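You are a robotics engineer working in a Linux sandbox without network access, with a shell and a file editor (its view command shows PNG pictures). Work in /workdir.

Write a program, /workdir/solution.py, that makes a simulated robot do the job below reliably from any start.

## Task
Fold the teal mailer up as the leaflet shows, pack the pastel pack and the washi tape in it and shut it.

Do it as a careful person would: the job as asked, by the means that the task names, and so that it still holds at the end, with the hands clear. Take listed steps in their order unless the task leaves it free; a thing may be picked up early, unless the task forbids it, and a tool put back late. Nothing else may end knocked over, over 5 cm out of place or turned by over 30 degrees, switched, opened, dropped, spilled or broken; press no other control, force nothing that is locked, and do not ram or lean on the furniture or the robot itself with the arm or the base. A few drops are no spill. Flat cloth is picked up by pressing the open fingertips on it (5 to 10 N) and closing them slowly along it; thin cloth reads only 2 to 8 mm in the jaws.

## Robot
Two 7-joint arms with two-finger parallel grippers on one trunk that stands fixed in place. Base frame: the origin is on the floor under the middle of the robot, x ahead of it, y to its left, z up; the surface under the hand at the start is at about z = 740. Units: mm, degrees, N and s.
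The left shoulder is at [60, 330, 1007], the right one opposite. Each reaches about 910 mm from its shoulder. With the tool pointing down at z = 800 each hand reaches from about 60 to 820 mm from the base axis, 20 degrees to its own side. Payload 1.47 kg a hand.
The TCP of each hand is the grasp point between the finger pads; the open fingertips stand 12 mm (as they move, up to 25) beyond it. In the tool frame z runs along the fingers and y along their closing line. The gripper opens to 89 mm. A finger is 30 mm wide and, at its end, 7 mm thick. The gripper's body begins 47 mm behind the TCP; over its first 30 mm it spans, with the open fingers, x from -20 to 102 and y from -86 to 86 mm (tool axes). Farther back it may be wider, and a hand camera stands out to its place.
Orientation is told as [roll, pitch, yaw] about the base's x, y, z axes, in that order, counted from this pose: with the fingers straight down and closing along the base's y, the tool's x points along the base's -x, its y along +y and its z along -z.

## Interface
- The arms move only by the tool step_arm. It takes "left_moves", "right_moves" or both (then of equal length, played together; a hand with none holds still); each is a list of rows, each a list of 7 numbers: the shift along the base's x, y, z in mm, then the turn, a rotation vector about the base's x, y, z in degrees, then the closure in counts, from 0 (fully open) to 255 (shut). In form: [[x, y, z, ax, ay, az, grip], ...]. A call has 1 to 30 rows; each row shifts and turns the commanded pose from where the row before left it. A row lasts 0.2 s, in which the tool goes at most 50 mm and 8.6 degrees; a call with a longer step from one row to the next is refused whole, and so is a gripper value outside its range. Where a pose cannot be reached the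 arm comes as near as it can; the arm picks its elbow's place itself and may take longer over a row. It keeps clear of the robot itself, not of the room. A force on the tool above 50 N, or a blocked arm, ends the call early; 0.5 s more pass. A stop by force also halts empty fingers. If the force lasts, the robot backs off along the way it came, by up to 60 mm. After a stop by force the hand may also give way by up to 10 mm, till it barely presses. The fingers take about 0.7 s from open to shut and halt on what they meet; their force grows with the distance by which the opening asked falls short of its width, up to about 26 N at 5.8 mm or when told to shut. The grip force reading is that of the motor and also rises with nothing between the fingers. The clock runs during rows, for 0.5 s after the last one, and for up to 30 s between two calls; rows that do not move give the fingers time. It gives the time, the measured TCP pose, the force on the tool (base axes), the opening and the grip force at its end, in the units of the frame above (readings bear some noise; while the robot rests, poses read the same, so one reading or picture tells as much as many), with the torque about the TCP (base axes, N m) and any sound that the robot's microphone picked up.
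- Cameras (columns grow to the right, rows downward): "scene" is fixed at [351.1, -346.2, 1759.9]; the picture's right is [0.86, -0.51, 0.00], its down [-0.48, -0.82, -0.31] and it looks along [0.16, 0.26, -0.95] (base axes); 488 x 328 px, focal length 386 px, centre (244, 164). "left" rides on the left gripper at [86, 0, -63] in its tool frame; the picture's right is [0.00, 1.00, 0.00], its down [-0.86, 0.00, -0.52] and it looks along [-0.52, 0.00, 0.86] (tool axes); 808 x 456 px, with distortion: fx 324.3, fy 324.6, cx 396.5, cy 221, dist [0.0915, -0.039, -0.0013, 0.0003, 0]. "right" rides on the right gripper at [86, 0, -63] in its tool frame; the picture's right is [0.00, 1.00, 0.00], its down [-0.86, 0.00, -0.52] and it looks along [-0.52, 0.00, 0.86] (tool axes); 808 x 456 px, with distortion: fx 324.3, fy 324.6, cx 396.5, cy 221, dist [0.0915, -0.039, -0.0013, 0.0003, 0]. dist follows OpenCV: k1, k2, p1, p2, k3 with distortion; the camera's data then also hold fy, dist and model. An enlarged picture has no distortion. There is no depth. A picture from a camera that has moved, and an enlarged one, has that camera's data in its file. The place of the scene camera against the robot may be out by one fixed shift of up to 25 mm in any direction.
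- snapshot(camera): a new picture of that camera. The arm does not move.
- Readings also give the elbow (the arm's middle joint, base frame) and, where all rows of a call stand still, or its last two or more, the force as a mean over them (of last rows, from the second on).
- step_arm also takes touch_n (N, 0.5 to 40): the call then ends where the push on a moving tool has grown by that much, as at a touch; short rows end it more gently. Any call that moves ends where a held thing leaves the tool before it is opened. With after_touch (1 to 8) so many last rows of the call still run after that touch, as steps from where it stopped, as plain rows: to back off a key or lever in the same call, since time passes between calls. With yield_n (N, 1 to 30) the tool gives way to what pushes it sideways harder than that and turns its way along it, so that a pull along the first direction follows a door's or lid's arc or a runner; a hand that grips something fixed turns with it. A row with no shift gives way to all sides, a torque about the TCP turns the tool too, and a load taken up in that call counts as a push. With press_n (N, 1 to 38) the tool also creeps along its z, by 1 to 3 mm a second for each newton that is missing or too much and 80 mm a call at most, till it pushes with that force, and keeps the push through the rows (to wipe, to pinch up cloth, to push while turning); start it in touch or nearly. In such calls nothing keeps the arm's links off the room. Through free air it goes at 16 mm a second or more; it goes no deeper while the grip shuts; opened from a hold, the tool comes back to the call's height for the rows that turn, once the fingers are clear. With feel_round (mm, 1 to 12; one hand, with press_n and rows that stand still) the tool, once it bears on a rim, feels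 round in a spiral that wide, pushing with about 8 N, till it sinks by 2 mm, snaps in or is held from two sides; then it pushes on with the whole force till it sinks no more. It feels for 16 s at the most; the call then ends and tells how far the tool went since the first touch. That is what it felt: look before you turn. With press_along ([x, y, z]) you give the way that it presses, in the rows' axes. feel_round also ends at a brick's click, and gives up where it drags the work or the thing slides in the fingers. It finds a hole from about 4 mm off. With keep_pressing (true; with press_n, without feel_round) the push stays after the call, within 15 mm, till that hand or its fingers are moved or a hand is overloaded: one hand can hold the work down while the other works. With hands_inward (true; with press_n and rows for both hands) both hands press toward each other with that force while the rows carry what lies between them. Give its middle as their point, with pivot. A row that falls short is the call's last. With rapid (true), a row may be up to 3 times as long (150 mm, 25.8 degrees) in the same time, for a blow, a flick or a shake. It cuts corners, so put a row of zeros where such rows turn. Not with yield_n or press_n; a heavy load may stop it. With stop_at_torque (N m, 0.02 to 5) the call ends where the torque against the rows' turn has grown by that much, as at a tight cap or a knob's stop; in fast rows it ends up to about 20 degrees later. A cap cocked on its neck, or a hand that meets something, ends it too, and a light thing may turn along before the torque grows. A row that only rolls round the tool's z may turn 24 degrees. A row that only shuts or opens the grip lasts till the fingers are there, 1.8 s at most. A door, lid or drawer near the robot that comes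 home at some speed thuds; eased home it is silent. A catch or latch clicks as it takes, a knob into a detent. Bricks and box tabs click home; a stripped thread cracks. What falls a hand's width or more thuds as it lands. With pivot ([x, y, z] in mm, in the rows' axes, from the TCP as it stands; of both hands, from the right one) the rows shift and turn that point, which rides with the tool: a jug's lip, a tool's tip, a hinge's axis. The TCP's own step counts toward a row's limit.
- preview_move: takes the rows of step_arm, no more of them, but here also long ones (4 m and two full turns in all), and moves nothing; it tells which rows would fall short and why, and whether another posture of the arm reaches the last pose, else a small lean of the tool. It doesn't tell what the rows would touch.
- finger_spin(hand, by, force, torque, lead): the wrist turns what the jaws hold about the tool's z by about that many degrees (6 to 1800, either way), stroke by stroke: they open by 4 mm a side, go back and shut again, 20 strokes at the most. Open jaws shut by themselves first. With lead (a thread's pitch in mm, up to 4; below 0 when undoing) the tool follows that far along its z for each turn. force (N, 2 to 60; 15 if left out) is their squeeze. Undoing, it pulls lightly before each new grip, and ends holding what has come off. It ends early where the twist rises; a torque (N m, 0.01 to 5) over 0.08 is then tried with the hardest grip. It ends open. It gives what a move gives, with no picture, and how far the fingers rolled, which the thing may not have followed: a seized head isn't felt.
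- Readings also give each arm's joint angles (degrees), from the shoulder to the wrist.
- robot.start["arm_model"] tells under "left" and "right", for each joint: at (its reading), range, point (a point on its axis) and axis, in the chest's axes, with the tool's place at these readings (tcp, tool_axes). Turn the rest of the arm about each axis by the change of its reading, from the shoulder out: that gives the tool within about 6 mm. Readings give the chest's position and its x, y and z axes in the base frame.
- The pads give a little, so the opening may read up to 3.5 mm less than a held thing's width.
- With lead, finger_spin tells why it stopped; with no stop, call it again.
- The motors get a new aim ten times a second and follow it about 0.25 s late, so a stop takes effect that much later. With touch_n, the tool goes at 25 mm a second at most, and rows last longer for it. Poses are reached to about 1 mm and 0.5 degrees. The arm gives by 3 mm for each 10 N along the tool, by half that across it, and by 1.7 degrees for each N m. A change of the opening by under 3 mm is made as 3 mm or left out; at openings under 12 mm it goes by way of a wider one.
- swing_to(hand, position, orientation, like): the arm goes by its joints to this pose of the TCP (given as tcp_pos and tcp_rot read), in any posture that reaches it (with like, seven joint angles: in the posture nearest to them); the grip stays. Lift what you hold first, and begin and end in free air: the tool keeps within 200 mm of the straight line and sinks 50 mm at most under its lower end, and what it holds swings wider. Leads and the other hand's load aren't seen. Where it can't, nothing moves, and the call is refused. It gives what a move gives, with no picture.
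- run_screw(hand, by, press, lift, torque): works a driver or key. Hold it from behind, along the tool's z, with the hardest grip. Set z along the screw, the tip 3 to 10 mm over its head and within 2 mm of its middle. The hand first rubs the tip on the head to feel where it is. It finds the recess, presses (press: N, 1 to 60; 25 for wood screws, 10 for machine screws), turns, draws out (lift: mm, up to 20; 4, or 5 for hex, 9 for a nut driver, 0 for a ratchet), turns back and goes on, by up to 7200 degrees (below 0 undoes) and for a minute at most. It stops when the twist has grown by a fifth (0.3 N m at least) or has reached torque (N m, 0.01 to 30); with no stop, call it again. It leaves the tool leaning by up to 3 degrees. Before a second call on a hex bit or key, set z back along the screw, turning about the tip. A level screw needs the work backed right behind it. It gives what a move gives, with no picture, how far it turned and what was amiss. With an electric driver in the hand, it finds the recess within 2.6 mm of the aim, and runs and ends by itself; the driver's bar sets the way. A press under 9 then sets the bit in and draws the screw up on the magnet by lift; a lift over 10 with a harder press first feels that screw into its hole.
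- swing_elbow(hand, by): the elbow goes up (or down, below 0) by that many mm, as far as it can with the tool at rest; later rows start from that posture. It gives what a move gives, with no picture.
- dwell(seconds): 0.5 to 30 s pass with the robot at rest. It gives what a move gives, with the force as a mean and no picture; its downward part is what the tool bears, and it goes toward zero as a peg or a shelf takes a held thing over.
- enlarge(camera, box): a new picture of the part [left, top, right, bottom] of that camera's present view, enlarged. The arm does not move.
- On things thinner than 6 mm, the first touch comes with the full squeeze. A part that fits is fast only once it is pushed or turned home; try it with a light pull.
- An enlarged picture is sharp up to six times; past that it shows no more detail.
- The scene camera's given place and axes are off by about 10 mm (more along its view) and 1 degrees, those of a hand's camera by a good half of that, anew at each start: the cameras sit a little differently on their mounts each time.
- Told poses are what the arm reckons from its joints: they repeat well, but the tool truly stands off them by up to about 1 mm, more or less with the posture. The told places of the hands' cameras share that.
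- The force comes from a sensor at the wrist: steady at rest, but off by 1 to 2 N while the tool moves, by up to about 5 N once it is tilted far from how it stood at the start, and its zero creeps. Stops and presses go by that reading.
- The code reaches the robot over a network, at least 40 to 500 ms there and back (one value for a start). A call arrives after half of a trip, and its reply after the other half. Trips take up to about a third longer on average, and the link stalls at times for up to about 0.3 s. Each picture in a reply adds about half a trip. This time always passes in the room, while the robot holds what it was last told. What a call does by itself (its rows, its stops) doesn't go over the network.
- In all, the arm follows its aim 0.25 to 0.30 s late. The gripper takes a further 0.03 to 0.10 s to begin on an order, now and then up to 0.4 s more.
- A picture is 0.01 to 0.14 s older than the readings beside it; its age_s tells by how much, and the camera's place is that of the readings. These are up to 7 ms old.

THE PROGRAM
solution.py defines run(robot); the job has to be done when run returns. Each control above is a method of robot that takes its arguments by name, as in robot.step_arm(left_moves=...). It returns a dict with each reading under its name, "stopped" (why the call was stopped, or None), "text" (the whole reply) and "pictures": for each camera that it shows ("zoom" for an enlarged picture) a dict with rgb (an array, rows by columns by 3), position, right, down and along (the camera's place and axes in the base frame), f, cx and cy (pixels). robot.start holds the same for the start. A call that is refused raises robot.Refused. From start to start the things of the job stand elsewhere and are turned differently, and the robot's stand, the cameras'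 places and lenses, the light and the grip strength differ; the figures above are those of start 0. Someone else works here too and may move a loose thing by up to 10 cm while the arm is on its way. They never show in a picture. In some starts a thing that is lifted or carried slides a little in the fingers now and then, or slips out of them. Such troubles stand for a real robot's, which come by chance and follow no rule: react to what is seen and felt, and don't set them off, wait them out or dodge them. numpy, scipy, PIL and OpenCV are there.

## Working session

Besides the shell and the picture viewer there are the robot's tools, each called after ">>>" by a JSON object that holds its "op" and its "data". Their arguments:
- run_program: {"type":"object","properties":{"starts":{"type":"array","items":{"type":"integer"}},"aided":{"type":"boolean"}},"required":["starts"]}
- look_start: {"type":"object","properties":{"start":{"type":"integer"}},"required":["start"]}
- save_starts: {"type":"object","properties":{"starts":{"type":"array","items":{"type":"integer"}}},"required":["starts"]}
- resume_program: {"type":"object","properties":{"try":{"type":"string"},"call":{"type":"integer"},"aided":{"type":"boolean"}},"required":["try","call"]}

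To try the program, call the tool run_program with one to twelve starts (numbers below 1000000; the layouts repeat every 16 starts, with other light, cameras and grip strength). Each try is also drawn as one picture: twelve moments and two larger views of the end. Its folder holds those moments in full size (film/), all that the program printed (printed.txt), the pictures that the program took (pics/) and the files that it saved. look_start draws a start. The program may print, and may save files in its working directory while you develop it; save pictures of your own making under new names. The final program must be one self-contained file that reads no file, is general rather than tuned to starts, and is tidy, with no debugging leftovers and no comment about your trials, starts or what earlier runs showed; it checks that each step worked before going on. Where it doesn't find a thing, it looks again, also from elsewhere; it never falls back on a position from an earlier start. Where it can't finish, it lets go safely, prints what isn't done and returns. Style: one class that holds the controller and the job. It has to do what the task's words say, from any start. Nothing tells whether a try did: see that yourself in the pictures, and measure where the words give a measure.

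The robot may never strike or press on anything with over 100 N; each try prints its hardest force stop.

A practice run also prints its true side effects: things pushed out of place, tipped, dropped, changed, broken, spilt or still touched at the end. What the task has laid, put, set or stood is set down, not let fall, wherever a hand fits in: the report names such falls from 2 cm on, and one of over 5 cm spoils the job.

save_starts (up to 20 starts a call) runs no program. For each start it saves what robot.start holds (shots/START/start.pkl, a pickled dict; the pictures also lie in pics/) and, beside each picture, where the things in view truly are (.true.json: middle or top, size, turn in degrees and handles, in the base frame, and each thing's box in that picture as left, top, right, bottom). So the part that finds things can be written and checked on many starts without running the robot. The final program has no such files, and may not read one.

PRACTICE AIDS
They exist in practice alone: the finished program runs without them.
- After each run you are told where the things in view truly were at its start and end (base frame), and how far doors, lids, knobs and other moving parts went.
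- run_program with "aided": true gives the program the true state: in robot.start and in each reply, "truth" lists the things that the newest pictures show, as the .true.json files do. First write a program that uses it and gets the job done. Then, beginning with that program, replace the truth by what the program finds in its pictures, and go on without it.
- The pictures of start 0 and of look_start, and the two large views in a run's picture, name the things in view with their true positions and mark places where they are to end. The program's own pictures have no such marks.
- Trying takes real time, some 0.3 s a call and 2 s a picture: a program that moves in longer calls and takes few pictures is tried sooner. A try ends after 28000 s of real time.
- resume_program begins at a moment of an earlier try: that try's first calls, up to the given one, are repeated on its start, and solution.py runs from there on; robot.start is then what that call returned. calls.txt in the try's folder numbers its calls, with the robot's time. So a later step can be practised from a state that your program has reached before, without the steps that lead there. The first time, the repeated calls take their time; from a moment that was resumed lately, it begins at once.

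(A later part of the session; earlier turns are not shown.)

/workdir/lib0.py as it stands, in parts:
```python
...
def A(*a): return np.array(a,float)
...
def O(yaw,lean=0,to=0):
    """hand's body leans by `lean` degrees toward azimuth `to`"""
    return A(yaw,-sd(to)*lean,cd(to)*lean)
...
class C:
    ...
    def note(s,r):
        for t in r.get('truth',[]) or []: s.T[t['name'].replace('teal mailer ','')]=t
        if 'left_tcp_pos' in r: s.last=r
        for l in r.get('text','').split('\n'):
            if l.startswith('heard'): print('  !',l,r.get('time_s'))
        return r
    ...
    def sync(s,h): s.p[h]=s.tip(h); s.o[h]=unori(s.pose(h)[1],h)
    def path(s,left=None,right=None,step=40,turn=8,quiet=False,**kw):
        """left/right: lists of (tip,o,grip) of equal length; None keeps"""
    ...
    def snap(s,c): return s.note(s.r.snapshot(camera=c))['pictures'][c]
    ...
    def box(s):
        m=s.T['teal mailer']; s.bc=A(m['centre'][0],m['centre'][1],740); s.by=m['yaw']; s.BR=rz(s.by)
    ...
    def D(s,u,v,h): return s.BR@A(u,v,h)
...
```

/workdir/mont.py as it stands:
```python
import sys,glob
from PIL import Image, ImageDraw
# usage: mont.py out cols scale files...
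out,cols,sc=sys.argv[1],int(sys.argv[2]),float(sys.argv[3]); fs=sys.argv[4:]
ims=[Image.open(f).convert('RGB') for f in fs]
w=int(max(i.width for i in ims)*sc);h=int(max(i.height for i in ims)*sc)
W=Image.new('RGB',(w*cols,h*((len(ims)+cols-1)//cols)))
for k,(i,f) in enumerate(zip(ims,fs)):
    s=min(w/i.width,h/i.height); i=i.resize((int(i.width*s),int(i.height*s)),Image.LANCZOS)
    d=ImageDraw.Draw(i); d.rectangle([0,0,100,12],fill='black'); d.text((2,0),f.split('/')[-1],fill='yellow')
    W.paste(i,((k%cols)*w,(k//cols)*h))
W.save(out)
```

>>> {"op": "resume_program", "data": {"try": "runs/040_start6", "call": 140, "aided": true}}

```text
start 6: the program ran to its end; ended at 377 s after 19 calls; force stops 0; side effects: none; picture: runs/043_start6/film.png
truly, at the start (base frame, mm): teal mailer middle [578.0, 28.0, 741.0], turned -54.0 degrees; pastel pack middle [531.0, 381.0, 749.0], turned 167.0 degrees; teal mailer inside top [582.0, 30.0, 743.0], turned -54.0 degrees; washi tape middle [543.0, -285.0, 749.0], turned -82.0 degrees; teal mailer right front ear middle [577.0, -125.0, 741.0], turned to -0.0 degrees (shut 90.0, open 0.0); teal mailer right inner wall middle [697.0, -132.0, 741.0], turned to 0.0 degrees (shut 90.0, open 0.0); teal mailer right wall top middle [676.0, -105.0, 741.0], turned to 0.0 degrees (shut 90.0, open 0.0); teal mailer left inner wall middle [460.0, 189.0, 741.0], turned to 0.0 degrees (shut 90.0, open 0.0); teal mailer right outer wall middle [656.0, -77.0, 741.0], turned to 0.0 degrees (shut 90.0, open 0.0); teal mailer left wall top middle [481.0, 161.0, 741.0], turned to 0.0 degrees (shut 90.0, open 0.0); teal mailer left outer wall middle [501.0, 133.0, 741.0], turned to 0.0 degrees (shut 90.0, open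 0.0); teal mailer left back ear middle [580.0, 181.0, 741.0], turned to 0.0 degrees (shut 90.0, open 0.0); teal mailer front wall middle [504.0, -27.0, 741.0], turned to 0.0 degrees (shut 90.0, open 0.0); teal mailer left front ear middle [432.0, 72.0, 741.0], turned to -0.0 degrees (shut 90.0, open 0.0); teal mailer left lid wing middle [662.0, 227.0, 741.0], turned to 0.0 degrees (shut 90.0, open 0.0); teal mailer right back ear middle [725.0, -16.0, 741.0], turned to 0.0 degrees (shut 90.0, open 0.0)
truly, at the end (base frame, mm): teal mailer middle [455.0, 44.0, 741.0], turned -90.0 degrees; pastel pack middle [531.0, 381.0, 749.0], turned 167.0 degrees; washi tape middle [543.0, -285.0, 749.0], turned -82.0 degrees; teal mailer lid middle [455.0, 44.0, 802.0], turned to 91.3 degrees (shut 90.0, open 0.0); teal mailer back wall middle [516.0, 43.0, 773.0], turned to 90.9 degrees (shut 90.0, open 0.0); teal mailer tuck flap middle [396.0, 44.0, 772.0], turned to 88.3 degrees (shut 90.0, open 0.0); teal mailer front wall middle [393.0, 44.0, 773.0], turned to 89.3 degrees (shut 90.0, open 0.0); teal mailer left wall top middle [455.0, 139.0, 804.0], turned to 92.8 degrees (shut 90.0, open 0.0); teal mailer right wall top middle [455.0, -52.0, 805.0], turned to 88.5 degrees (shut 90.0, open 0.0); teal mailer left lid wing middle [456.0, 131.0, 779.0], turned to 89.0 degrees (shut 90.0, open 0.0); teal mailer right lid wing middle [455.0, -44.0, 779.0], turned to 89.1 degrees (shut 90.0, open 0.0); teal mailer right inner wall middle [455.0, -48.0, 774.0], turned to 90.9 degrees (shut 90.0, open 0.0); teal mailer left outer wall middle [455.0, 142.0, 773.0], turned to 89.6 degrees (shut 90.0, open 0.0); teal mailer right outer wall middle [455.0, -55.0, 773.0], turned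 to 89.6 degrees (shut 90.0, open 0.0); teal mailer right front ear middle [420.0, -51.0, 772.0], turned to 89.5 degrees (shut 90.0, open 0.0)
truly, parts that move: teal mailer right front ear turns from 90 (shut) to 0 (open) degrees: -0 at the start, -0 to 89.5 on the way, 89.5 at the end; teal mailer right inner wall turns from 90 (shut) to 0 (open) degrees: 0 at the start, 0 to 90.9 on the way, 90.9 at the end; teal mailer right wall top turns from 90 (shut) to 0 (open) degrees: 0 at the start, 0 to 88.6 on the way, 88.5 at the end; teal mailer left inner wall turns from 90 (shut) to 0 (open) degrees: 0 at the start, 0 to 0 on the way, 0 at the end; teal mailer right outer wall turns from 90 (shut) to 0 (open) degrees: 0 at the start, 0 to 89.6 on the way, 89.6 at the end; teal mailer left wall top turns from 90 (shut) to 0 (open) degrees: 0 at the start, 0 to 93.1 on the way, 92.8 at the end; teal mailer left outer wall turns from 90 (shut) to 0 (open) degrees: 0 at the start, 0 to 89.6 on the way, 89.6 at the end; teal mailer left back ear turns from 90 (shut) to 0 (open) degrees: 0 at the start, 0 to 0 on the way, 0 at the end
 t333 | d [-2.  2.  1.] dy 0.0 tilt 0 bw=89 fw=90 llw=88 low=90 lwt=93 riw=91 rlw=85 row=90 rwt=89 tf=82
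 r t 334.6 tip [ -0.2 -65.2  14.1] cmd [ -0. -66.  14.] F [ 0.4 -0.   0.1] w 0.0 q [-53. -56. 117. 140.   1.  -2. 172.]
36 l t 337.0 tip [  0.1  12.7 112.7] cmd [  0.   12.5 112. ] F [0.4 0.8 2.5] w 50.0
 t337 | d [-1.  0.  3.] dy 0.0 tilt 1 bw=91 l=52 rlw=88
 t339 | d [-1. -4.  1.] dy 0.0 tilt 0 
30 l t 339.8 tip [ -0.1   8.1 106. ] cmd [  0.    7.8 105.1] F [1.4 0.1 2.9] w 50.0
 t340 | d [-2. -4.  1.] dy 0.0 tilt 0 l=56
 r t 341.8 tip [  0.3 -52.6  91.6] cmd [  0. -52.  92.] F [ 0.2 -2.5 -0.6] w 0.0
 t342 | d [-1. -3.  1.] dy 0.0 tilt 0 tf=114
  off left 5.8 0.3
20 l t 343.7 tip [ 0.3  5.2 98.8] cmd [ 0.   2.3 93.8] F [0.1 2.6 7.9] w 50.4
 r t 343.7 tip [  0.4 -53.4  90.6] cmd [  0. -52.  92.] F [ 0.3 -4.  -2.5] w 0.0
 t344 | d [-1. -2.  1.] dy 0.0 tilt 0 l=63 tf=118
 t345 | d [-1. -3.  1.] dy 0.0 tilt 0 l=67 tf=104
12 l t 346.4 tip [ -0.4 -20.7  86.2] cmd [  0.  -21.1  86. ] F [0.8 0.2 2.8] w 50.0
 t346 | d [ -1. -23.   1.] dy 0.0 tilt 0 l=73 tf=102
6 l t 347.4 tip [ -0.2 -22.8  76.8] cmd [  0.  -22.8  75.7] F [-0.1  0.5  2.9] w 50.0
 t347 | d [ -1. -23.   1.] dy 0.0 tilt 0 l=81 tf=98
0 l t 348.4 tip [ -0.  -23.5  66. ] cmd [  0.  -23.5  65.2] F [-0.3 -0.7  4.1] w 50.0
 t348 | d [ -1. -23.   1.] dy 0.0 tilt 0 l=89 tf=91
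-3 l t 349.4 tip [  0.2 -23.3  63.5] cmd [  0.  -23.4  60. ] F [-1.9 -2.3  8.9] w 50.8
 t349 | d [ -1. -23.   1.] dy 0.0 tilt 0 l=91 tf=88
  off left 8.6 0.7
-6 l t 350.3 tip [  1.4 -22.1  63.2] cmd [  0.  -23.1  54.8] F [-1.9 -3.6 15.8] w 51.1
 t350 | d [ -0. -23.   1.] dy 0.0 tilt 0 
  # ['stopped in row 4 (left hand): the held thing left the tool; the commanded pose is now the measured one']
open? t355 | d [ -1. -23.   1.] dy 0.0 tilt 0 
 t361 | d [ -1. -23.   1.] dy 0.0 tilt 0 
 t377 | d [ -1. -23.   1.] dy 0.0 tilt 0
```

```bash
cd /workdir && python mont.py pics/m_top.png 4 0.8 pics/top*.png && ls shots/0 shots/0/pics && ls runs/043_start6/pics | head -30 && cat shots/0/pics/000_left.json
```

```text
shots/0:
pics
start.pkl

shots/0/pics:
000_left.json
000_left.png
000_left.true.json
000_right.json
000_right.png
000_right.true.json
000_scene.json
000_scene.png
000_scene.true.json
184_scene.json
184_scene.png
190_scene.json
190_scene.png
203_scene.json
203_scene.png
{"position": [356.1, 139.2, 1060.7], "right": [-0.0009, 1.0, 0.0012], "down": [0.8561, 0.0002, 0.5168], "along": [0.5168, 0.0016, -0.8561], "f": 324.3, "cx": 396.5, "cy": 221.0, "fy": 324.6, "dist": [0.0915, -0.039, -0.0013, 0.0003, 0], "model": "radial", "age_s": 0.042}
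```

View /workdir/pics/m_top.png

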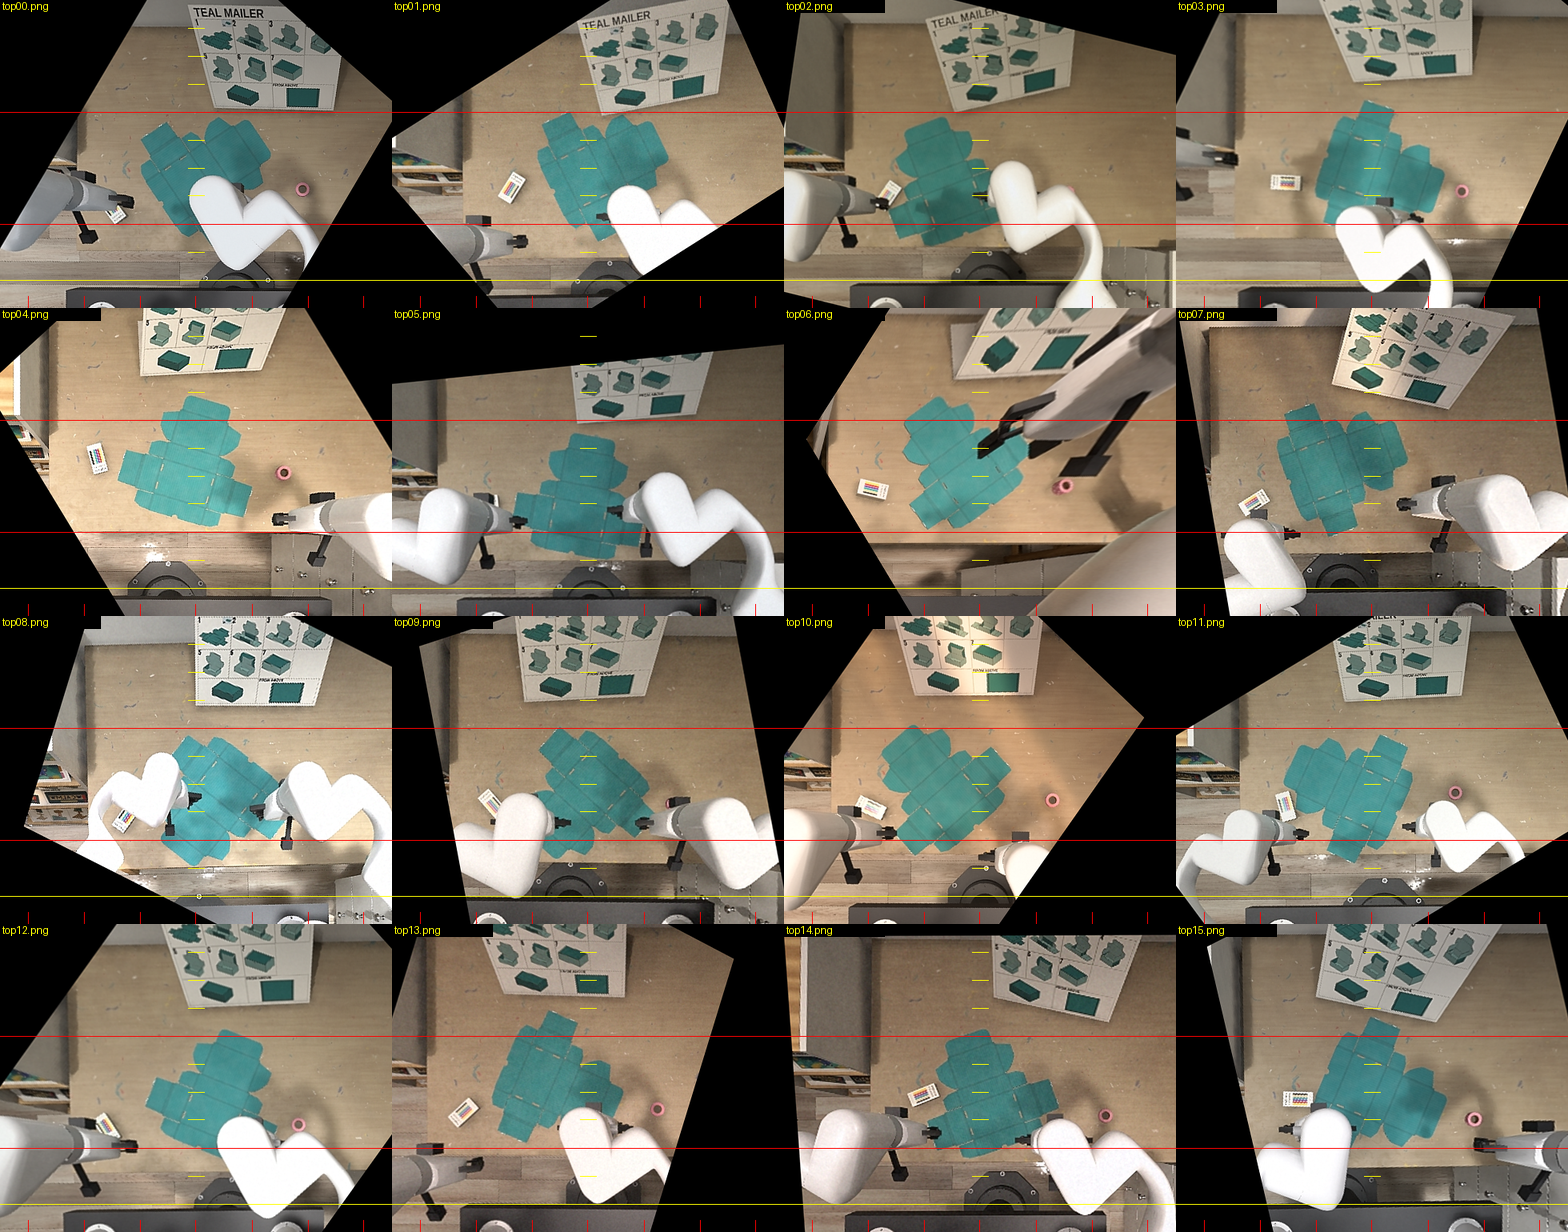

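```bash
cd /workdir && cat > e18.py <<'EOF'
def run(robot):
    s=D(robot); out=[]; T=dict(s.T)
    def keep(tag,hs,r=None):
        for h in hs:
            p=s.snap(h); out.append(dict(tag=tag,hand=h,pic=p,pos=s.last[h+'_tcp_pos'],rot=s.last[h+'_tcp_rot']))
    for h,k in(('left',1),('right',-1)):
        s.note(s.r.swing_to(hand=h,position=[430,k*170,1090],orientation=[0,0,0],like=[50,-15,-30,120,-8,75,-145])); s.sync(h)
    keep('look1',('left','right')); s.box(); x,y=s.bc[:2]; x=min(x-40,520); y=np.clip(y,-100,100)
    r=s.path(left=[(A(x,y+165,1010),O(90))],right=[(A(x,y-165,1010),O(-90))]); print(list(r['pictures']),{k:v.get('age_s') for k,v in r['pictures'].items()})
    keep('look2',('left','right'))
    P=A(*s.T['pastel pack']['centre']); W=A(*s.T['washi tape']['centre'])
    r=s.path(left=[(P+A(0,0,170),O(45))],right=[(W+A(0,0,170),O(-45))]); keep('over',('left','right'))
    r=s.path(left=[(P+A(0,0,50),O(45))],right=[(W+A(0,0,50),O(-45))]); keep('near',('left','right'))
    T2={k:s.T[k] for k in('teal mailer','pastel pack','washi tape')}
    print({k:(T[k]['centre'] if k in T else None,v['centre']) for k,v in T2.items()})
    pickle.dump(dict(views=out,T0=T,T1=T2),open('look.pkl','wb'))
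EOF
cat lib0.py lib1.py e18.py > solution.py
```

```text
(no output)
```

>>> {"op": "run_program", "data": {"starts": [16,17,18,20,21,23,24,25,26,29,30,31], "aided": true}}

```text
start 16: the program ran to its end; ended at 12 s after 13 calls; force stops 0; side effects: none; picture: runs/044_start16/film.png
truly, at the start (base frame, mm): teal mailer middle [539.0, 27.0, 741.0], turned -146.0 degrees; pastel pack middle [450.0, 292.0, 749.0], turned 127.0 degrees; teal mailer inside top [541.0, 24.0, 743.0], turned -146.0 degrees; washi tape middle [521.0, -371.0, 749.0], turned -74.0 degrees; teal mailer right lid wing middle [552.0, -189.0, 741.0], turned to 0.0 degrees (shut 90.0, open 0.0); teal mailer tuck flap middle [692.0, -198.0, 741.0], turned to -0.0 degrees (shut 90.0, open 0.0); teal mailer right back ear middle [489.0, -118.0, 741.0], turned to 0.0 degrees (shut 90.0, open 0.0); teal mailer lid middle [643.0, -126.0, 741.0], turned to 0.0 degrees (shut 90.0, open 0.0); teal mailer back wall middle [591.0, -50.0, 741.0], turned to -0.0 degrees (shut 90.0, open 0.0); teal mailer right front ear middle [386.0, 34.0, 741.0], turned to -0.0 degrees (shut 90.0, open 0.0); teal mailer front wall middle [487.0, 103.0, 741.0], turned to 0.0 degrees (shut 90.0, open 0.0); teal mailer right wall top middle [403.0, -66.0, 741.0], turned to 0.0 degrees (shut 90.0, open 0.0); teal mailer right inner wall middle [374.0, -85.0, 741.0], turned to 0.0 degrees (shut 90.0, open 0.0); teal mailer right outer wall middle [431.0, -46.0, 741.0], turned to 0.0 degrees (shut 90.0, open 0.0); teal mailer left lid wing middle [734.0, -64.0, 741.0], turned to 0.0 degrees (shut 90.0, open 0.0); mailer leaflet middle [901.0, -271.0, 873.0], turned -91.0 degrees
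truly, at the end (base frame, mm): teal mailer middle [539.0, 27.0, 741.0], turned -146.0 degrees; pastel pack middle [450.0, 292.0, 749.0], turned 127.0 degrees; teal mailer inside top [541.0, 24.0, 743.0], turned -146.0 degrees; washi tape middle [521.0, -371.0, 749.0], turned -74.0 degrees; teal mailer left front ear middle [588.0, 172.0, 741.0], turned to -0.0 degrees (shut 90.0, open 0.0); teal mailer right lid wing middle [552.0, -189.0, 741.0], turned to 0.0 degrees (shut 90.0, open 0.0); teal mailer front wall middle [487.0, 103.0, 741.0], turned to 0.0 degrees (shut 90.0, open 0.0); teal mailer tuck flap middle [692.0, -198.0, 741.0], turned to -0.0 degrees (shut 90.0, open 0.0); teal mailer right back ear middle [489.0, -118.0, 741.0], turned to 0.0 degrees (shut 90.0, open 0.0); teal mailer right front ear middle [386.0, 34.0, 741.0], turned to -0.0 degrees (shut 90.0, open 0.0); teal mailer left outer wall middle [646.0, 100.0, 741.0], turned to 0.0 degrees (shut 90.0, open 0.0); teal mailer lid middle [643.0, -126.0, 741.0], turned to 0.0 degrees (shut 90.0, open 0.0); teal mailer left wall top middle [675.0, 120.0, 741.0], turned to 0.0 degrees (shut 90.0, open 0.0); teal mailer left inner wall middle [703.0, 139.0, 741.0], turned to 0.0 degrees (shut 90.0, open 0.0); teal mailer right inner wall middle [374.0, -85.0, 741.0], turned to 0.0 degrees (shut 90.0, open 0.0); teal mailer right wall top middle [403.0, -66.0, 741.0], turned to 0.0 degrees (shut 90.0, open 0.0)
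truly, parts that move: teal mailer right lid wing turns from 90 (shut) to 0 (open) degrees: 0 at the start, 0 to 0 on the way, 0 at the end; teal mailer tuck flap turns from 90 (shut) to 0 (open) degrees: -0 at the start, -0 to -0 on the way, -0 at the end; teal mailer right back ear turns from 90 (shut) to 0 (open) degrees: 0 at the start, 0 to 0 on the way, 0 at the end; teal mailer lid turns from 90 (shut) to 0 (open) degrees: 0 at the start, 0 to 0 on the way, 0 at the end; teal mailer back wall turns from 90 (shut) to 0 (open) degrees: -0 at the start, -0 to -0 on the way, -0 at the end; teal mailer right front ear turns from 90 (shut) to 0 (open) degrees: -0 at the start, -0 to -0 on the way, -0 at the end; teal mailer front wall turns from 90 (shut) to 0 (open) degrees: 0 at the start, 0 to 0 on the way, 0 at the end; teal mailer right wall top turns from 90 (shut) to 0 (open) degrees: 0 at the start, 0 to 0 on the way, 0 at the end
[] {}
{'teal mailer': ([539.0, 27.0, 741.0], [539.0, 27.0, 741.0]), 'pastel pack': ([450.0, 292.0, 749.0], [450.0, 292.0, 749.0]), 'washi tape': ([521.0, -371.0, 749.0], [521.0, -371.0, 749.0])}

start 17: the program ran to its end; ended at 10 s after 13 calls; force stops 0; side effects: none; picture: runs/044_start17/film.png
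truly, at the start (base frame, mm): teal mailer middle [590.0, 5.0, 741.0], turned -155.0 degrees; pastel pack middle [549.0, 251.0, 749.0], turned -122.0 degrees; teal mailer inside top [592.0, 1.0, 743.0], turned -155.0 degrees; washi tape middle [471.0, -342.0, 749.0], turned -107.0 degrees; teal mailer right inner wall middle [410.0, -80.0, 741.0], turned to 0.0 degrees (shut 90.0, open 0.0); teal mailer right back ear middle [518.0, -131.0, 741.0], turned to 0.0 degrees (shut 90.0, open 0.0); teal mailer right wall top middle [441.0, -66.0, 741.0], turned to 0.0 degrees (shut 90.0, open 0.0); teal mailer right outer wall middle [472.0, -51.0, 741.0], turned to 0.0 degrees (shut 90.0, open 0.0); teal mailer right lid wing middle [569.0, -210.0, 741.0], turned to 0.0 degrees (shut 90.0, open 0.0); teal mailer right front ear middle [440.0, 35.0, 741.0], turned to -0.0 degrees (shut 90.0, open 0.0); teal mailer back wall middle [630.0, -80.0, 741.0], turned to -0.0 degrees (shut 90.0, open 0.0); teal mailer lid middle [669.0, -162.0, 741.0], turned to 0.0 degrees (shut 90.0, open 0.0); teal mailer front wall middle [550.0, 88.0, 741.0], turned to 0.0 degrees (shut 90.0, open 0.0); teal mailer tuck flap middle [706.0, -242.0, 741.0], turned to -0.0 degrees (shut 90.0, open 0.0); teal mailer left front ear middle [661.0, 140.0, 741.0], turned to -0.0 degrees (shut 90.0, open 0.0); teal mailer left back ear middle [740.0, -26.0, 741.0], turned to 0.0 degrees (shut 90.0, open 0.0)
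truly, at the end (base frame, mm): teal mailer middle [590.0, 5.0, 741.0], turned -155.0 degrees; pastel pack middle [549.0, 251.0, 749.0], turned -122.0 degrees; teal mailer inside top [592.0, 1.0, 743.0], turned -155.0 degrees; washi tape middle [471.0, -342.0, 749.0], turned -107.0 degrees; teal mailer left front ear middle [661.0, 140.0, 741.0], turned to -0.0 degrees (shut 90.0, open 0.0); teal mailer front wall middle [550.0, 88.0, 741.0], turned to 0.0 degrees (shut 90.0, open 0.0); teal mailer right lid wing middle [569.0, -210.0, 741.0], turned to 0.0 degrees (shut 90.0, open 0.0); teal mailer right back ear middle [518.0, -131.0, 741.0], turned to 0.0 degrees (shut 90.0, open 0.0); teal mailer right front ear middle [440.0, 35.0, 741.0], turned to -0.0 degrees (shut 90.0, open 0.0); teal mailer left outer wall middle [708.0, 60.0, 741.0], turned to 0.0 degrees (shut 90.0, open 0.0); teal mailer tuck flap middle [706.0, -242.0, 741.0], turned to -0.0 degrees (shut 90.0, open 0.0); teal mailer left wall top middle [739.0, 75.0, 741.0], turned to 0.0 degrees (shut 90.0, open 0.0); teal mailer lid middle [669.0, -162.0, 741.0], turned to 0.0 degrees (shut 90.0, open 0.0); teal mailer right inner wall middle [410.0, -80.0, 741.0], turned to 0.0 degrees (shut 90.0, open 0.0); teal mailer left inner wall middle [770.0, 90.0, 741.0], turned to 0.0 degrees (shut 90.0, open 0.0); teal mailer right wall top middle [441.0, -66.0, 741.0], turned to 0.0 degrees (shut 90.0, open 0.0)
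truly, parts that move: teal mailer right inner wall turns from 90 (shut) to 0 (open) degrees: 0 at the start, 0 to 0 on the way, 0 at the end; teal mailer right back ear turns from 90 (shut) to 0 (open) degrees: 0 at the start, 0 to 0 on the way, 0 at the end; teal mailer right wall top turns from 90 (shut) to 0 (open) degrees: 0 at the start, 0 to 0 on the way, 0 at the end; teal mailer right outer wall turns from 90 (shut) to 0 (open) degrees: 0 at the start, 0 to 0 on the way, 0 at the end; teal mailer right lid wing turns from 90 (shut) to 0 (open) degrees: 0 at the start, 0 to 0 on the way, 0 at the end; teal mailer right front ear turns from 90 (shut) to 0 (open) degrees: -0 at the start, -0 to -0 on the way, -0 at the end; teal mailer back wall turns from 90 (shut) to 0 (open) degrees: -0 at the start, -0 to -0 on the way, -0 at the end; teal mailer lid turns from 90 (shut) to 0 (open) degrees: 0 at the start, 0 to 0 on the way, 0 at the end
[] {}
{'teal mailer': ([590.0, 5.0, 741.0], [590.0, 5.0, 741.0]), 'pastel pack': ([549.0, 251.0, 749.0], [549.0, 251.0, 749.0]), 'washi tape': ([471.0, -342.0, 749.0], [471.0, -342.0, 749.0])}

start 18: the program ran to its end; ended at 10 s after 13 calls; force stops 0; side effects: none; picture: runs/044_start18/film.png
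truly, at the start (base frame, mm): teal mailer middle [463.0, 90.0, 742.0], turned -70.0 degrees; pastel pack middle [485.0, 320.0, 749.0], turned -125.0 degrees; teal mailer inside top [467.0, 91.0, 743.0], turned -70.0 degrees; washi tape middle [495.0, -315.0, 749.0], turned -71.0 degrees; teal mailer right front ear middle [420.0, -57.0, 742.0], turned to -0.0 degrees (shut 90.0, open 0.0); teal mailer right inner wall middle [533.0, -97.0, 742.0], turned to 0.0 degrees (shut 90.0, open 0.0); teal mailer right wall top middle [521.0, -64.0, 742.0], turned to 0.0 degrees (shut 90.0, open 0.0); teal mailer right outer wall middle [508.0, -32.0, 742.0], turned to -0.0 degrees (shut 90.0, open 0.0); teal mailer left wall top middle [405.0, 244.0, 742.0], turned to 0.0 degrees (shut 90.0, open 0.0); teal mailer left outer wall middle [418.0, 212.0, 742.0], turned to -0.0 degrees (shut 90.0, open 0.0); teal mailer left inner wall middle [393.0, 277.0, 742.0], turned to 0.0 degrees (shut 90.0, open 0.0); teal mailer left front ear middle [334.0, 173.0, 742.0], turned to -0.0 degrees (shut 90.0, open 0.0); teal mailer left back ear middle [506.0, 237.0, 742.0], turned to 0.0 degrees (shut 90.0, open 0.0); teal mailer front wall middle [376.0, 58.0, 742.0], turned to -0.0 degrees (shut 90.0, open 0.0); teal mailer right back ear middle [592.0, 7.0, 742.0], turned to -0.0 degrees (shut 90.0, open 0.0); teal mailer back wall middle [550.0, 123.0, 742.0], turned to -0.0 degrees (shut 90.0, open 0.0)
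truly, at the end (base frame, mm): teal mailer middle [463.0, 90.0, 742.0], turned -70.0 degrees; pastel pack middle [485.0, 320.0, 749.0], turned -125.0 degrees; teal mailer inside top [467.0, 91.0, 743.0], turned -70.0 degrees; washi tape middle [495.0, -315.0, 749.0], turned -71.0 degrees; teal mailer left back ear middle [506.0, 237.0, 742.0], turned to 0.0 degrees (shut 90.0, open 0.0); teal mailer left inner wall middle [393.0, 277.0, 742.0], turned to 0.0 degrees (shut 90.0, open 0.0); teal mailer left wall top middle [405.0, 244.0, 742.0], turned to 0.0 degrees (shut 90.0, open 0.0); teal mailer left outer wall middle [418.0, 212.0, 742.0], turned to -0.0 degrees (shut 90.0, open 0.0); teal mailer left lid wing middle [598.0, 258.0, 742.0], turned to 0.0 degrees (shut 90.0, open 0.0); teal mailer back wall middle [550.0, 123.0, 742.0], turned to -0.0 degrees (shut 90.0, open 0.0); teal mailer left front ear middle [334.0, 173.0, 742.0], turned to -0.0 degrees (shut 90.0, open 0.0); teal mailer right inner wall middle [533.0, -97.0, 742.0], turned to 0.0 degrees (shut 90.0, open 0.0); teal mailer lid middle [636.0, 155.0, 742.0], turned to 0.0 degrees (shut 90.0, open 0.0); teal mailer right wall top middle [521.0, -64.0, 742.0], turned to 0.0 degrees (shut 90.0, open 0.0); teal mailer tuck flap middle [718.0, 185.0, 741.0], turned to 0.0 degrees (shut 90.0, open 0.0); teal mailer right front ear middle [420.0, -57.0, 742.0], turned to -0.0 degrees (shut 90.0, open 0.0)
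truly, parts that move: teal mailer right front ear turns from 90 (shut) to 0 (open) degrees: -0 at the start, -0 to -0 on the way, -0 at the end; teal mailer right inner wall turns from 90 (shut) to 0 (open) degrees: 0 at the start, 0 to 0 on the way, 0 at the end; teal mailer right wall top turns from 90 (shut) to 0 (open) degrees: 0 at the start, 0 to 0 on the way, 0 at the end; teal mailer right outer wall turns from 90 (shut) to 0 (open) degrees: -0 at the start, -0 to -0 on the way, -0 at the end; teal mailer left wall top turns from 90 (shut) to 0 (open) degrees: 0 at the start, 0 to 0 on the way, 0 at the end; teal mailer left outer wall turns from 90 (shut) to 0 (open) degrees: -0 at the start, -0 to -0 on the way, -0 at the end; teal mailer left inner wall turns from 90 (shut) to 0 (open) degrees: 0 at the start, 0 to 0 on the way, 0 at the end; teal mailer left front ear turns from 90 (shut) to 0 (open) degrees: -0 at the start, -0 to -0 on the way, -0 at the end
[] {}
{'teal mailer': ([463.0, 90.0, 742.0], [463.0, 90.0, 742.0]), 'pastel pack': ([485.0, 320.0, 749.0], [485.0, 320.0, 749.0]), 'washi tape': ([495.0, -315.0, 749.0], [495.0, -315.0, 749.0])}

start 20: the program ran to its end; ended at 16 s after 13 calls; force stops 0; side effects: none; picture: runs/044_start20/film.png
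truly, at the start (base frame, mm): teal mailer middle [570.0, 53.0, 741.0], turned -106.0 degrees; pastel pack middle [655.0, 358.0, 749.0], turned 105.0 degrees; teal mailer inside top [574.0, 52.0, 743.0], turned -106.0 degrees; washi tape middle [606.0, -286.0, 749.0], turned -56.0 degrees; teal mailer left front ear middle [517.0, 196.0, 741.0], turned to -0.0 degrees (shut 90.0, open 0.0); teal mailer right inner wall middle [514.0, -138.0, 741.0], turned to 0.0 degrees (shut 90.0, open 0.0); teal mailer right wall top middle [524.0, -105.0, 741.0], turned to 0.0 degrees (shut 90.0, open 0.0); teal mailer front wall middle [481.0, 79.0, 741.0], turned to 0.0 degrees (shut 90.0, open 0.0); teal mailer left outer wall middle [607.0, 178.0, 741.0], turned to 0.0 degrees (shut 90.0, open 0.0); teal mailer left wall top middle [616.0, 211.0, 741.0], turned to 0.0 degrees (shut 90.0, open 0.0); teal mailer right front ear middle [448.0, -39.0, 741.0], turned to -0.0 degrees (shut 90.0, open 0.0); teal mailer left inner wall middle [626.0, 244.0, 741.0], turned to 0.0 degrees (shut 90.0, open 0.0); teal mailer right outer wall middle [534.0, -72.0, 741.0], turned to 0.0 degrees (shut 90.0, open 0.0); teal mailer right back ear middle [624.0, -90.0, 741.0], turned to 0.0 degrees (shut 90.0, open 0.0); teal mailer left back ear middle [693.0, 145.0, 741.0], turned to 0.0 degrees (shut 90.0, open 0.0); teal mailer back wall middle [660.0, 27.0, 741.0], turned to -0.0 degrees (shut 90.0, open 0.0)
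truly, at the end (base frame, mm): teal mailer middle [570.0, 53.0, 741.0], turned -106.0 degrees; pastel pack middle [655.0, 358.0, 749.0], turned 105.0 degrees; teal mailer inside top [574.0, 52.0, 743.0], turned -106.0 degrees; washi tape middle [606.0, -286.0, 749.0], turned -56.0 degrees; teal mailer left inner wall middle [626.0, 244.0, 741.0], turned to 0.0 degrees (shut 90.0, open 0.0); teal mailer left wall top middle [616.0, 211.0, 741.0], turned to 0.0 degrees (shut 90.0, open 0.0); teal mailer right inner wall middle [514.0, -138.0, 741.0], turned to 0.0 degrees (shut 90.0, open 0.0); teal mailer left outer wall middle [607.0, 178.0, 741.0], turned to 0.0 degrees (shut 90.0, open 0.0); teal mailer right back ear middle [624.0, -90.0, 741.0], turned to 0.0 degrees (shut 90.0, open 0.0); teal mailer right wall top middle [524.0, -105.0, 741.0], turned to 0.0 degrees (shut 90.0, open 0.0); teal mailer left front ear middle [517.0, 196.0, 741.0], turned to -0.0 degrees (shut 90.0, open 0.0); teal mailer right lid wing middle [717.0, -105.0, 741.0], turned to 0.0 degrees (shut 90.0, open 0.0); teal mailer left back ear middle [693.0, 145.0, 741.0], turned to 0.0 degrees (shut 90.0, open 0.0); teal mailer right outer wall middle [534.0, -72.0, 741.0], turned to 0.0 degrees (shut 90.0, open 0.0); teal mailer left lid wing middle [779.0, 107.0, 741.0], turned to 0.0 degrees (shut 90.0, open 0.0); teal mailer right front ear middle [448.0, -39.0, 741.0], turned to -0.0 degrees (shut 90.0, open 0.0)
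truly, parts that move: teal mailer left front ear turns from 90 (shut) to 0 (open) degrees: -0 at the start, -0 to -0 on the way, -0 at the end; teal mailer right inner wall turns from 90 (shut) to 0 (open) degrees: 0 at the start, 0 to 0 on the way, 0 at the end; teal mailer right wall top turns from 90 (shut) to 0 (open) degrees: 0 at the start, 0 to 0 on the way, 0 at the end; teal mailer front wall turns from 90 (shut) to 0 (open) degrees: 0 at the start, 0 to 0 on the way, 0 at the end; teal mailer left outer wall turns from 90 (shut) to 0 (open) degrees: 0 at the start, 0 to 0 on the way, 0 at the end; teal mailer left wall top turns from 90 (shut) to 0 (open) degrees: 0 at the start, 0 to 0 on the way, 0 at the end; teal mailer right front ear turns from 90 (shut) to 0 (open) degrees: -0 at the start, -0 to -0 on the way, -0 at the end; teal mailer left inner wall turns from 90 (shut) to 0 (open) degrees: 0 at the start, 0 to 0 on the way, 0 at the end
[] {}
{'teal mailer': ([570.0, 53.0, 741.0], [570.0, 53.0, 741.0]), 'pastel pack': ([655.0, 358.0, 749.0], [655.0, 358.0, 749.0]), 'washi tape': ([606.0, -286.0, 749.0], [606.0, -286.0, 749.0])}

start 21: the program ran to its end; ended at 13 s after 13 calls; force stops 0; side effects: none; picture: runs/044_start21/film.png
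truly, at the start (base frame, mm): teal mailer middle [448.0, 31.0, 741.0], turned -101.0 degrees; pastel pack middle [506.0, 360.0, 749.0], turned -175.0 degrees; teal mailer inside top [452.0, 30.0, 743.0], turned -101.0 degrees; washi tape middle [466.0, -290.0, 749.0], turned -58.0 degrees; teal mailer right back ear middle [515.0, -107.0, 741.0], turned to 0.0 degrees (shut 90.0, open 0.0); teal mailer right lid wing middle [609.0, -113.0, 741.0], turned to 0.0 degrees (shut 90.0, open 0.0); teal mailer right inner wall middle [411.0, -165.0, 741.0], turned to 0.0 degrees (shut 90.0, open 0.0); teal mailer right wall top middle [417.0, -131.0, 741.0], turned to 0.0 degrees (shut 90.0, open 0.0); teal mailer right outer wall middle [424.0, -97.0, 741.0], turned to 0.0 degrees (shut 90.0, open 0.0); teal mailer left front ear middle [381.0, 168.0, 741.0], turned to -0.0 degrees (shut 90.0, open 0.0); teal mailer left inner wall middle [486.0, 226.0, 741.0], turned to 0.0 degrees (shut 90.0, open 0.0); teal mailer left wall top middle [479.0, 193.0, 741.0], turned to 0.0 degrees (shut 90.0, open 0.0); teal mailer left outer wall middle [473.0, 158.0, 741.0], turned to 0.0 degrees (shut 90.0, open 0.0); teal mailer lid middle [629.0, -4.0, 741.0], turned to -0.0 degrees (shut 90.0, open 0.0); teal mailer back wall middle [540.0, 13.0, 741.0], turned to -0.0 degrees (shut 90.0, open 0.0); teal mailer right front ear middle [335.0, -72.0, 741.0], turned to -0.0 degrees (shut 90.0, open 0.0)
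truly, at the end (base frame, mm): teal mailer middle [448.0, 31.0, 741.0], turned -101.0 degrees; pastel pack middle [506.0, 360.0, 749.0], turned -175.0 degrees; teal mailer inside top [452.0, 30.0, 743.0], turned -101.0 degrees; washi tape middle [466.0, -290.0, 749.0], turned -58.0 degrees; teal mailer left inner wall middle [486.0, 226.0, 741.0], turned to 0.0 degrees (shut 90.0, open 0.0); teal mailer right inner wall middle [411.0, -165.0, 741.0], turned to 0.0 degrees (shut 90.0, open 0.0); teal mailer right wall top middle [417.0, -131.0, 741.0], turned to 0.0 degrees (shut 90.0, open 0.0); teal mailer left wall top middle [479.0, 193.0, 741.0], turned to 0.0 degrees (shut 90.0, open 0.0); teal mailer right back ear middle [515.0, -107.0, 741.0], turned to 0.0 degrees (shut 90.0, open 0.0); teal mailer right outer wall middle [424.0, -97.0, 741.0], turned to 0.0 degrees (shut 90.0, open 0.0); teal mailer left outer wall middle [473.0, 158.0, 741.0], turned to 0.0 degrees (shut 90.0, open 0.0); teal mailer left front ear middle [381.0, 168.0, 741.0], turned to -0.0 degrees (shut 90.0, open 0.0); teal mailer right lid wing middle [609.0, -113.0, 741.0], turned to 0.0 degrees (shut 90.0, open 0.0); teal mailer left back ear middle [561.0, 133.0, 741.0], turned to 0.0 degrees (shut 90.0, open 0.0); teal mailer right front ear middle [335.0, -72.0, 741.0], turned to -0.0 degrees (shut 90.0, open 0.0); teal mailer left lid wing middle [651.0, 104.0, 741.0], turned to 0.0 degrees (shut 90.0, open 0.0)
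truly, parts that move: teal mailer right back ear turns from 90 (shut) to 0 (open) degrees: 0 at the start, 0 to 0 on the way, 0 at the end; teal mailer right lid wing turns from 90 (shut) to 0 (open) degrees: 0 at the start, 0 to 0 on the way, 0 at the end; teal mailer right inner wall turns from 90 (shut) to 0 (open) degrees: 0 at the start, 0 to 0 on the way, 0 at the end; teal mailer right wall top turns from 90 (shut) to 0 (open) degrees: 0 at the start, 0 to 0 on the way, 0 at the end; teal mailer right outer wall turns from 90 (shut) to 0 (open) degrees: 0 at the start, 0 to 0 on the way, 0 at the end; teal mailer left front ear turns from 90 (shut) to 0 (open) degrees: -0 at the start, -0 to -0 on the way, -0 at the end; teal mailer left inner wall turns from 90 (shut) to 0 (open) degrees: 0 at the start, 0 to 0 on the way, 0 at the end; teal mailer left wall top turns from 90 (shut) to 0 (open) degrees: 0 at the start, 0 to 0 on the way, 0 at the end
[] {}
{'teal mailer': ([448.0, 31.0, 741.0], [448.0, 31.0, 741.0]), 'pastel pack': ([506.0, 360.0, 749.0], [506.0, 360.0, 749.0]), 'washi tape': ([466.0, -290.0, 749.0], [466.0, -290.0, 749.0])}

start 23: the program ran to its end; ended at 19 s after 13 calls; force stops 0; side effects: none; picture: runs/044_start23/film.png
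truly, at the start (base frame, mm): teal mailer middle [596.0, 191.0, 741.0], turned -161.0 degrees; pastel pack middle [484.0, 427.0, 749.0], turned -148.0 degrees; teal mailer inside top [597.0, 188.0, 743.0], turned -161.0 degrees; washi tape middle [479.0, -213.0, 749.0], turned -104.0 degrees; teal mailer right lid wing middle [553.0, -20.0, 741.0], turned to 0.0 degrees (shut 90.0, open 0.0); teal mailer right back ear middle [511.0, 64.0, 741.0], turned to 0.0 degrees (shut 90.0, open 0.0); teal mailer right wall top middle [440.0, 137.0, 741.0], turned to 0.0 degrees (shut 90.0, open 0.0); teal mailer right outer wall middle [473.0, 148.0, 741.0], turned to 0.0 degrees (shut 90.0, open 0.0); teal mailer right inner wall middle [408.0, 125.0, 741.0], turned to 0.0 degrees (shut 90.0, open 0.0); teal mailer lid middle [657.0, 17.0, 741.0], turned to 0.0 degrees (shut 90.0, open 0.0); teal mailer back wall middle [627.0, 104.0, 741.0], turned to -0.0 degrees (shut 90.0, open 0.0); teal mailer right front ear middle [450.0, 237.0, 741.0], turned to -0.0 degrees (shut 90.0, open 0.0); teal mailer tuck flap middle [686.0, -65.0, 741.0], turned to -0.0 degrees (shut 90.0, open 0.0); teal mailer front wall middle [565.0, 279.0, 741.0], turned to 0.0 degrees (shut 90.0, open 0.0); teal mailer left lid wing middle [762.0, 53.0, 741.0], turned to 0.0 degrees (shut 90.0, open 0.0); teal mailer left back ear middle [742.0, 146.0, 741.0], turned to 0.0 degrees (shut 90.0, open 0.0)
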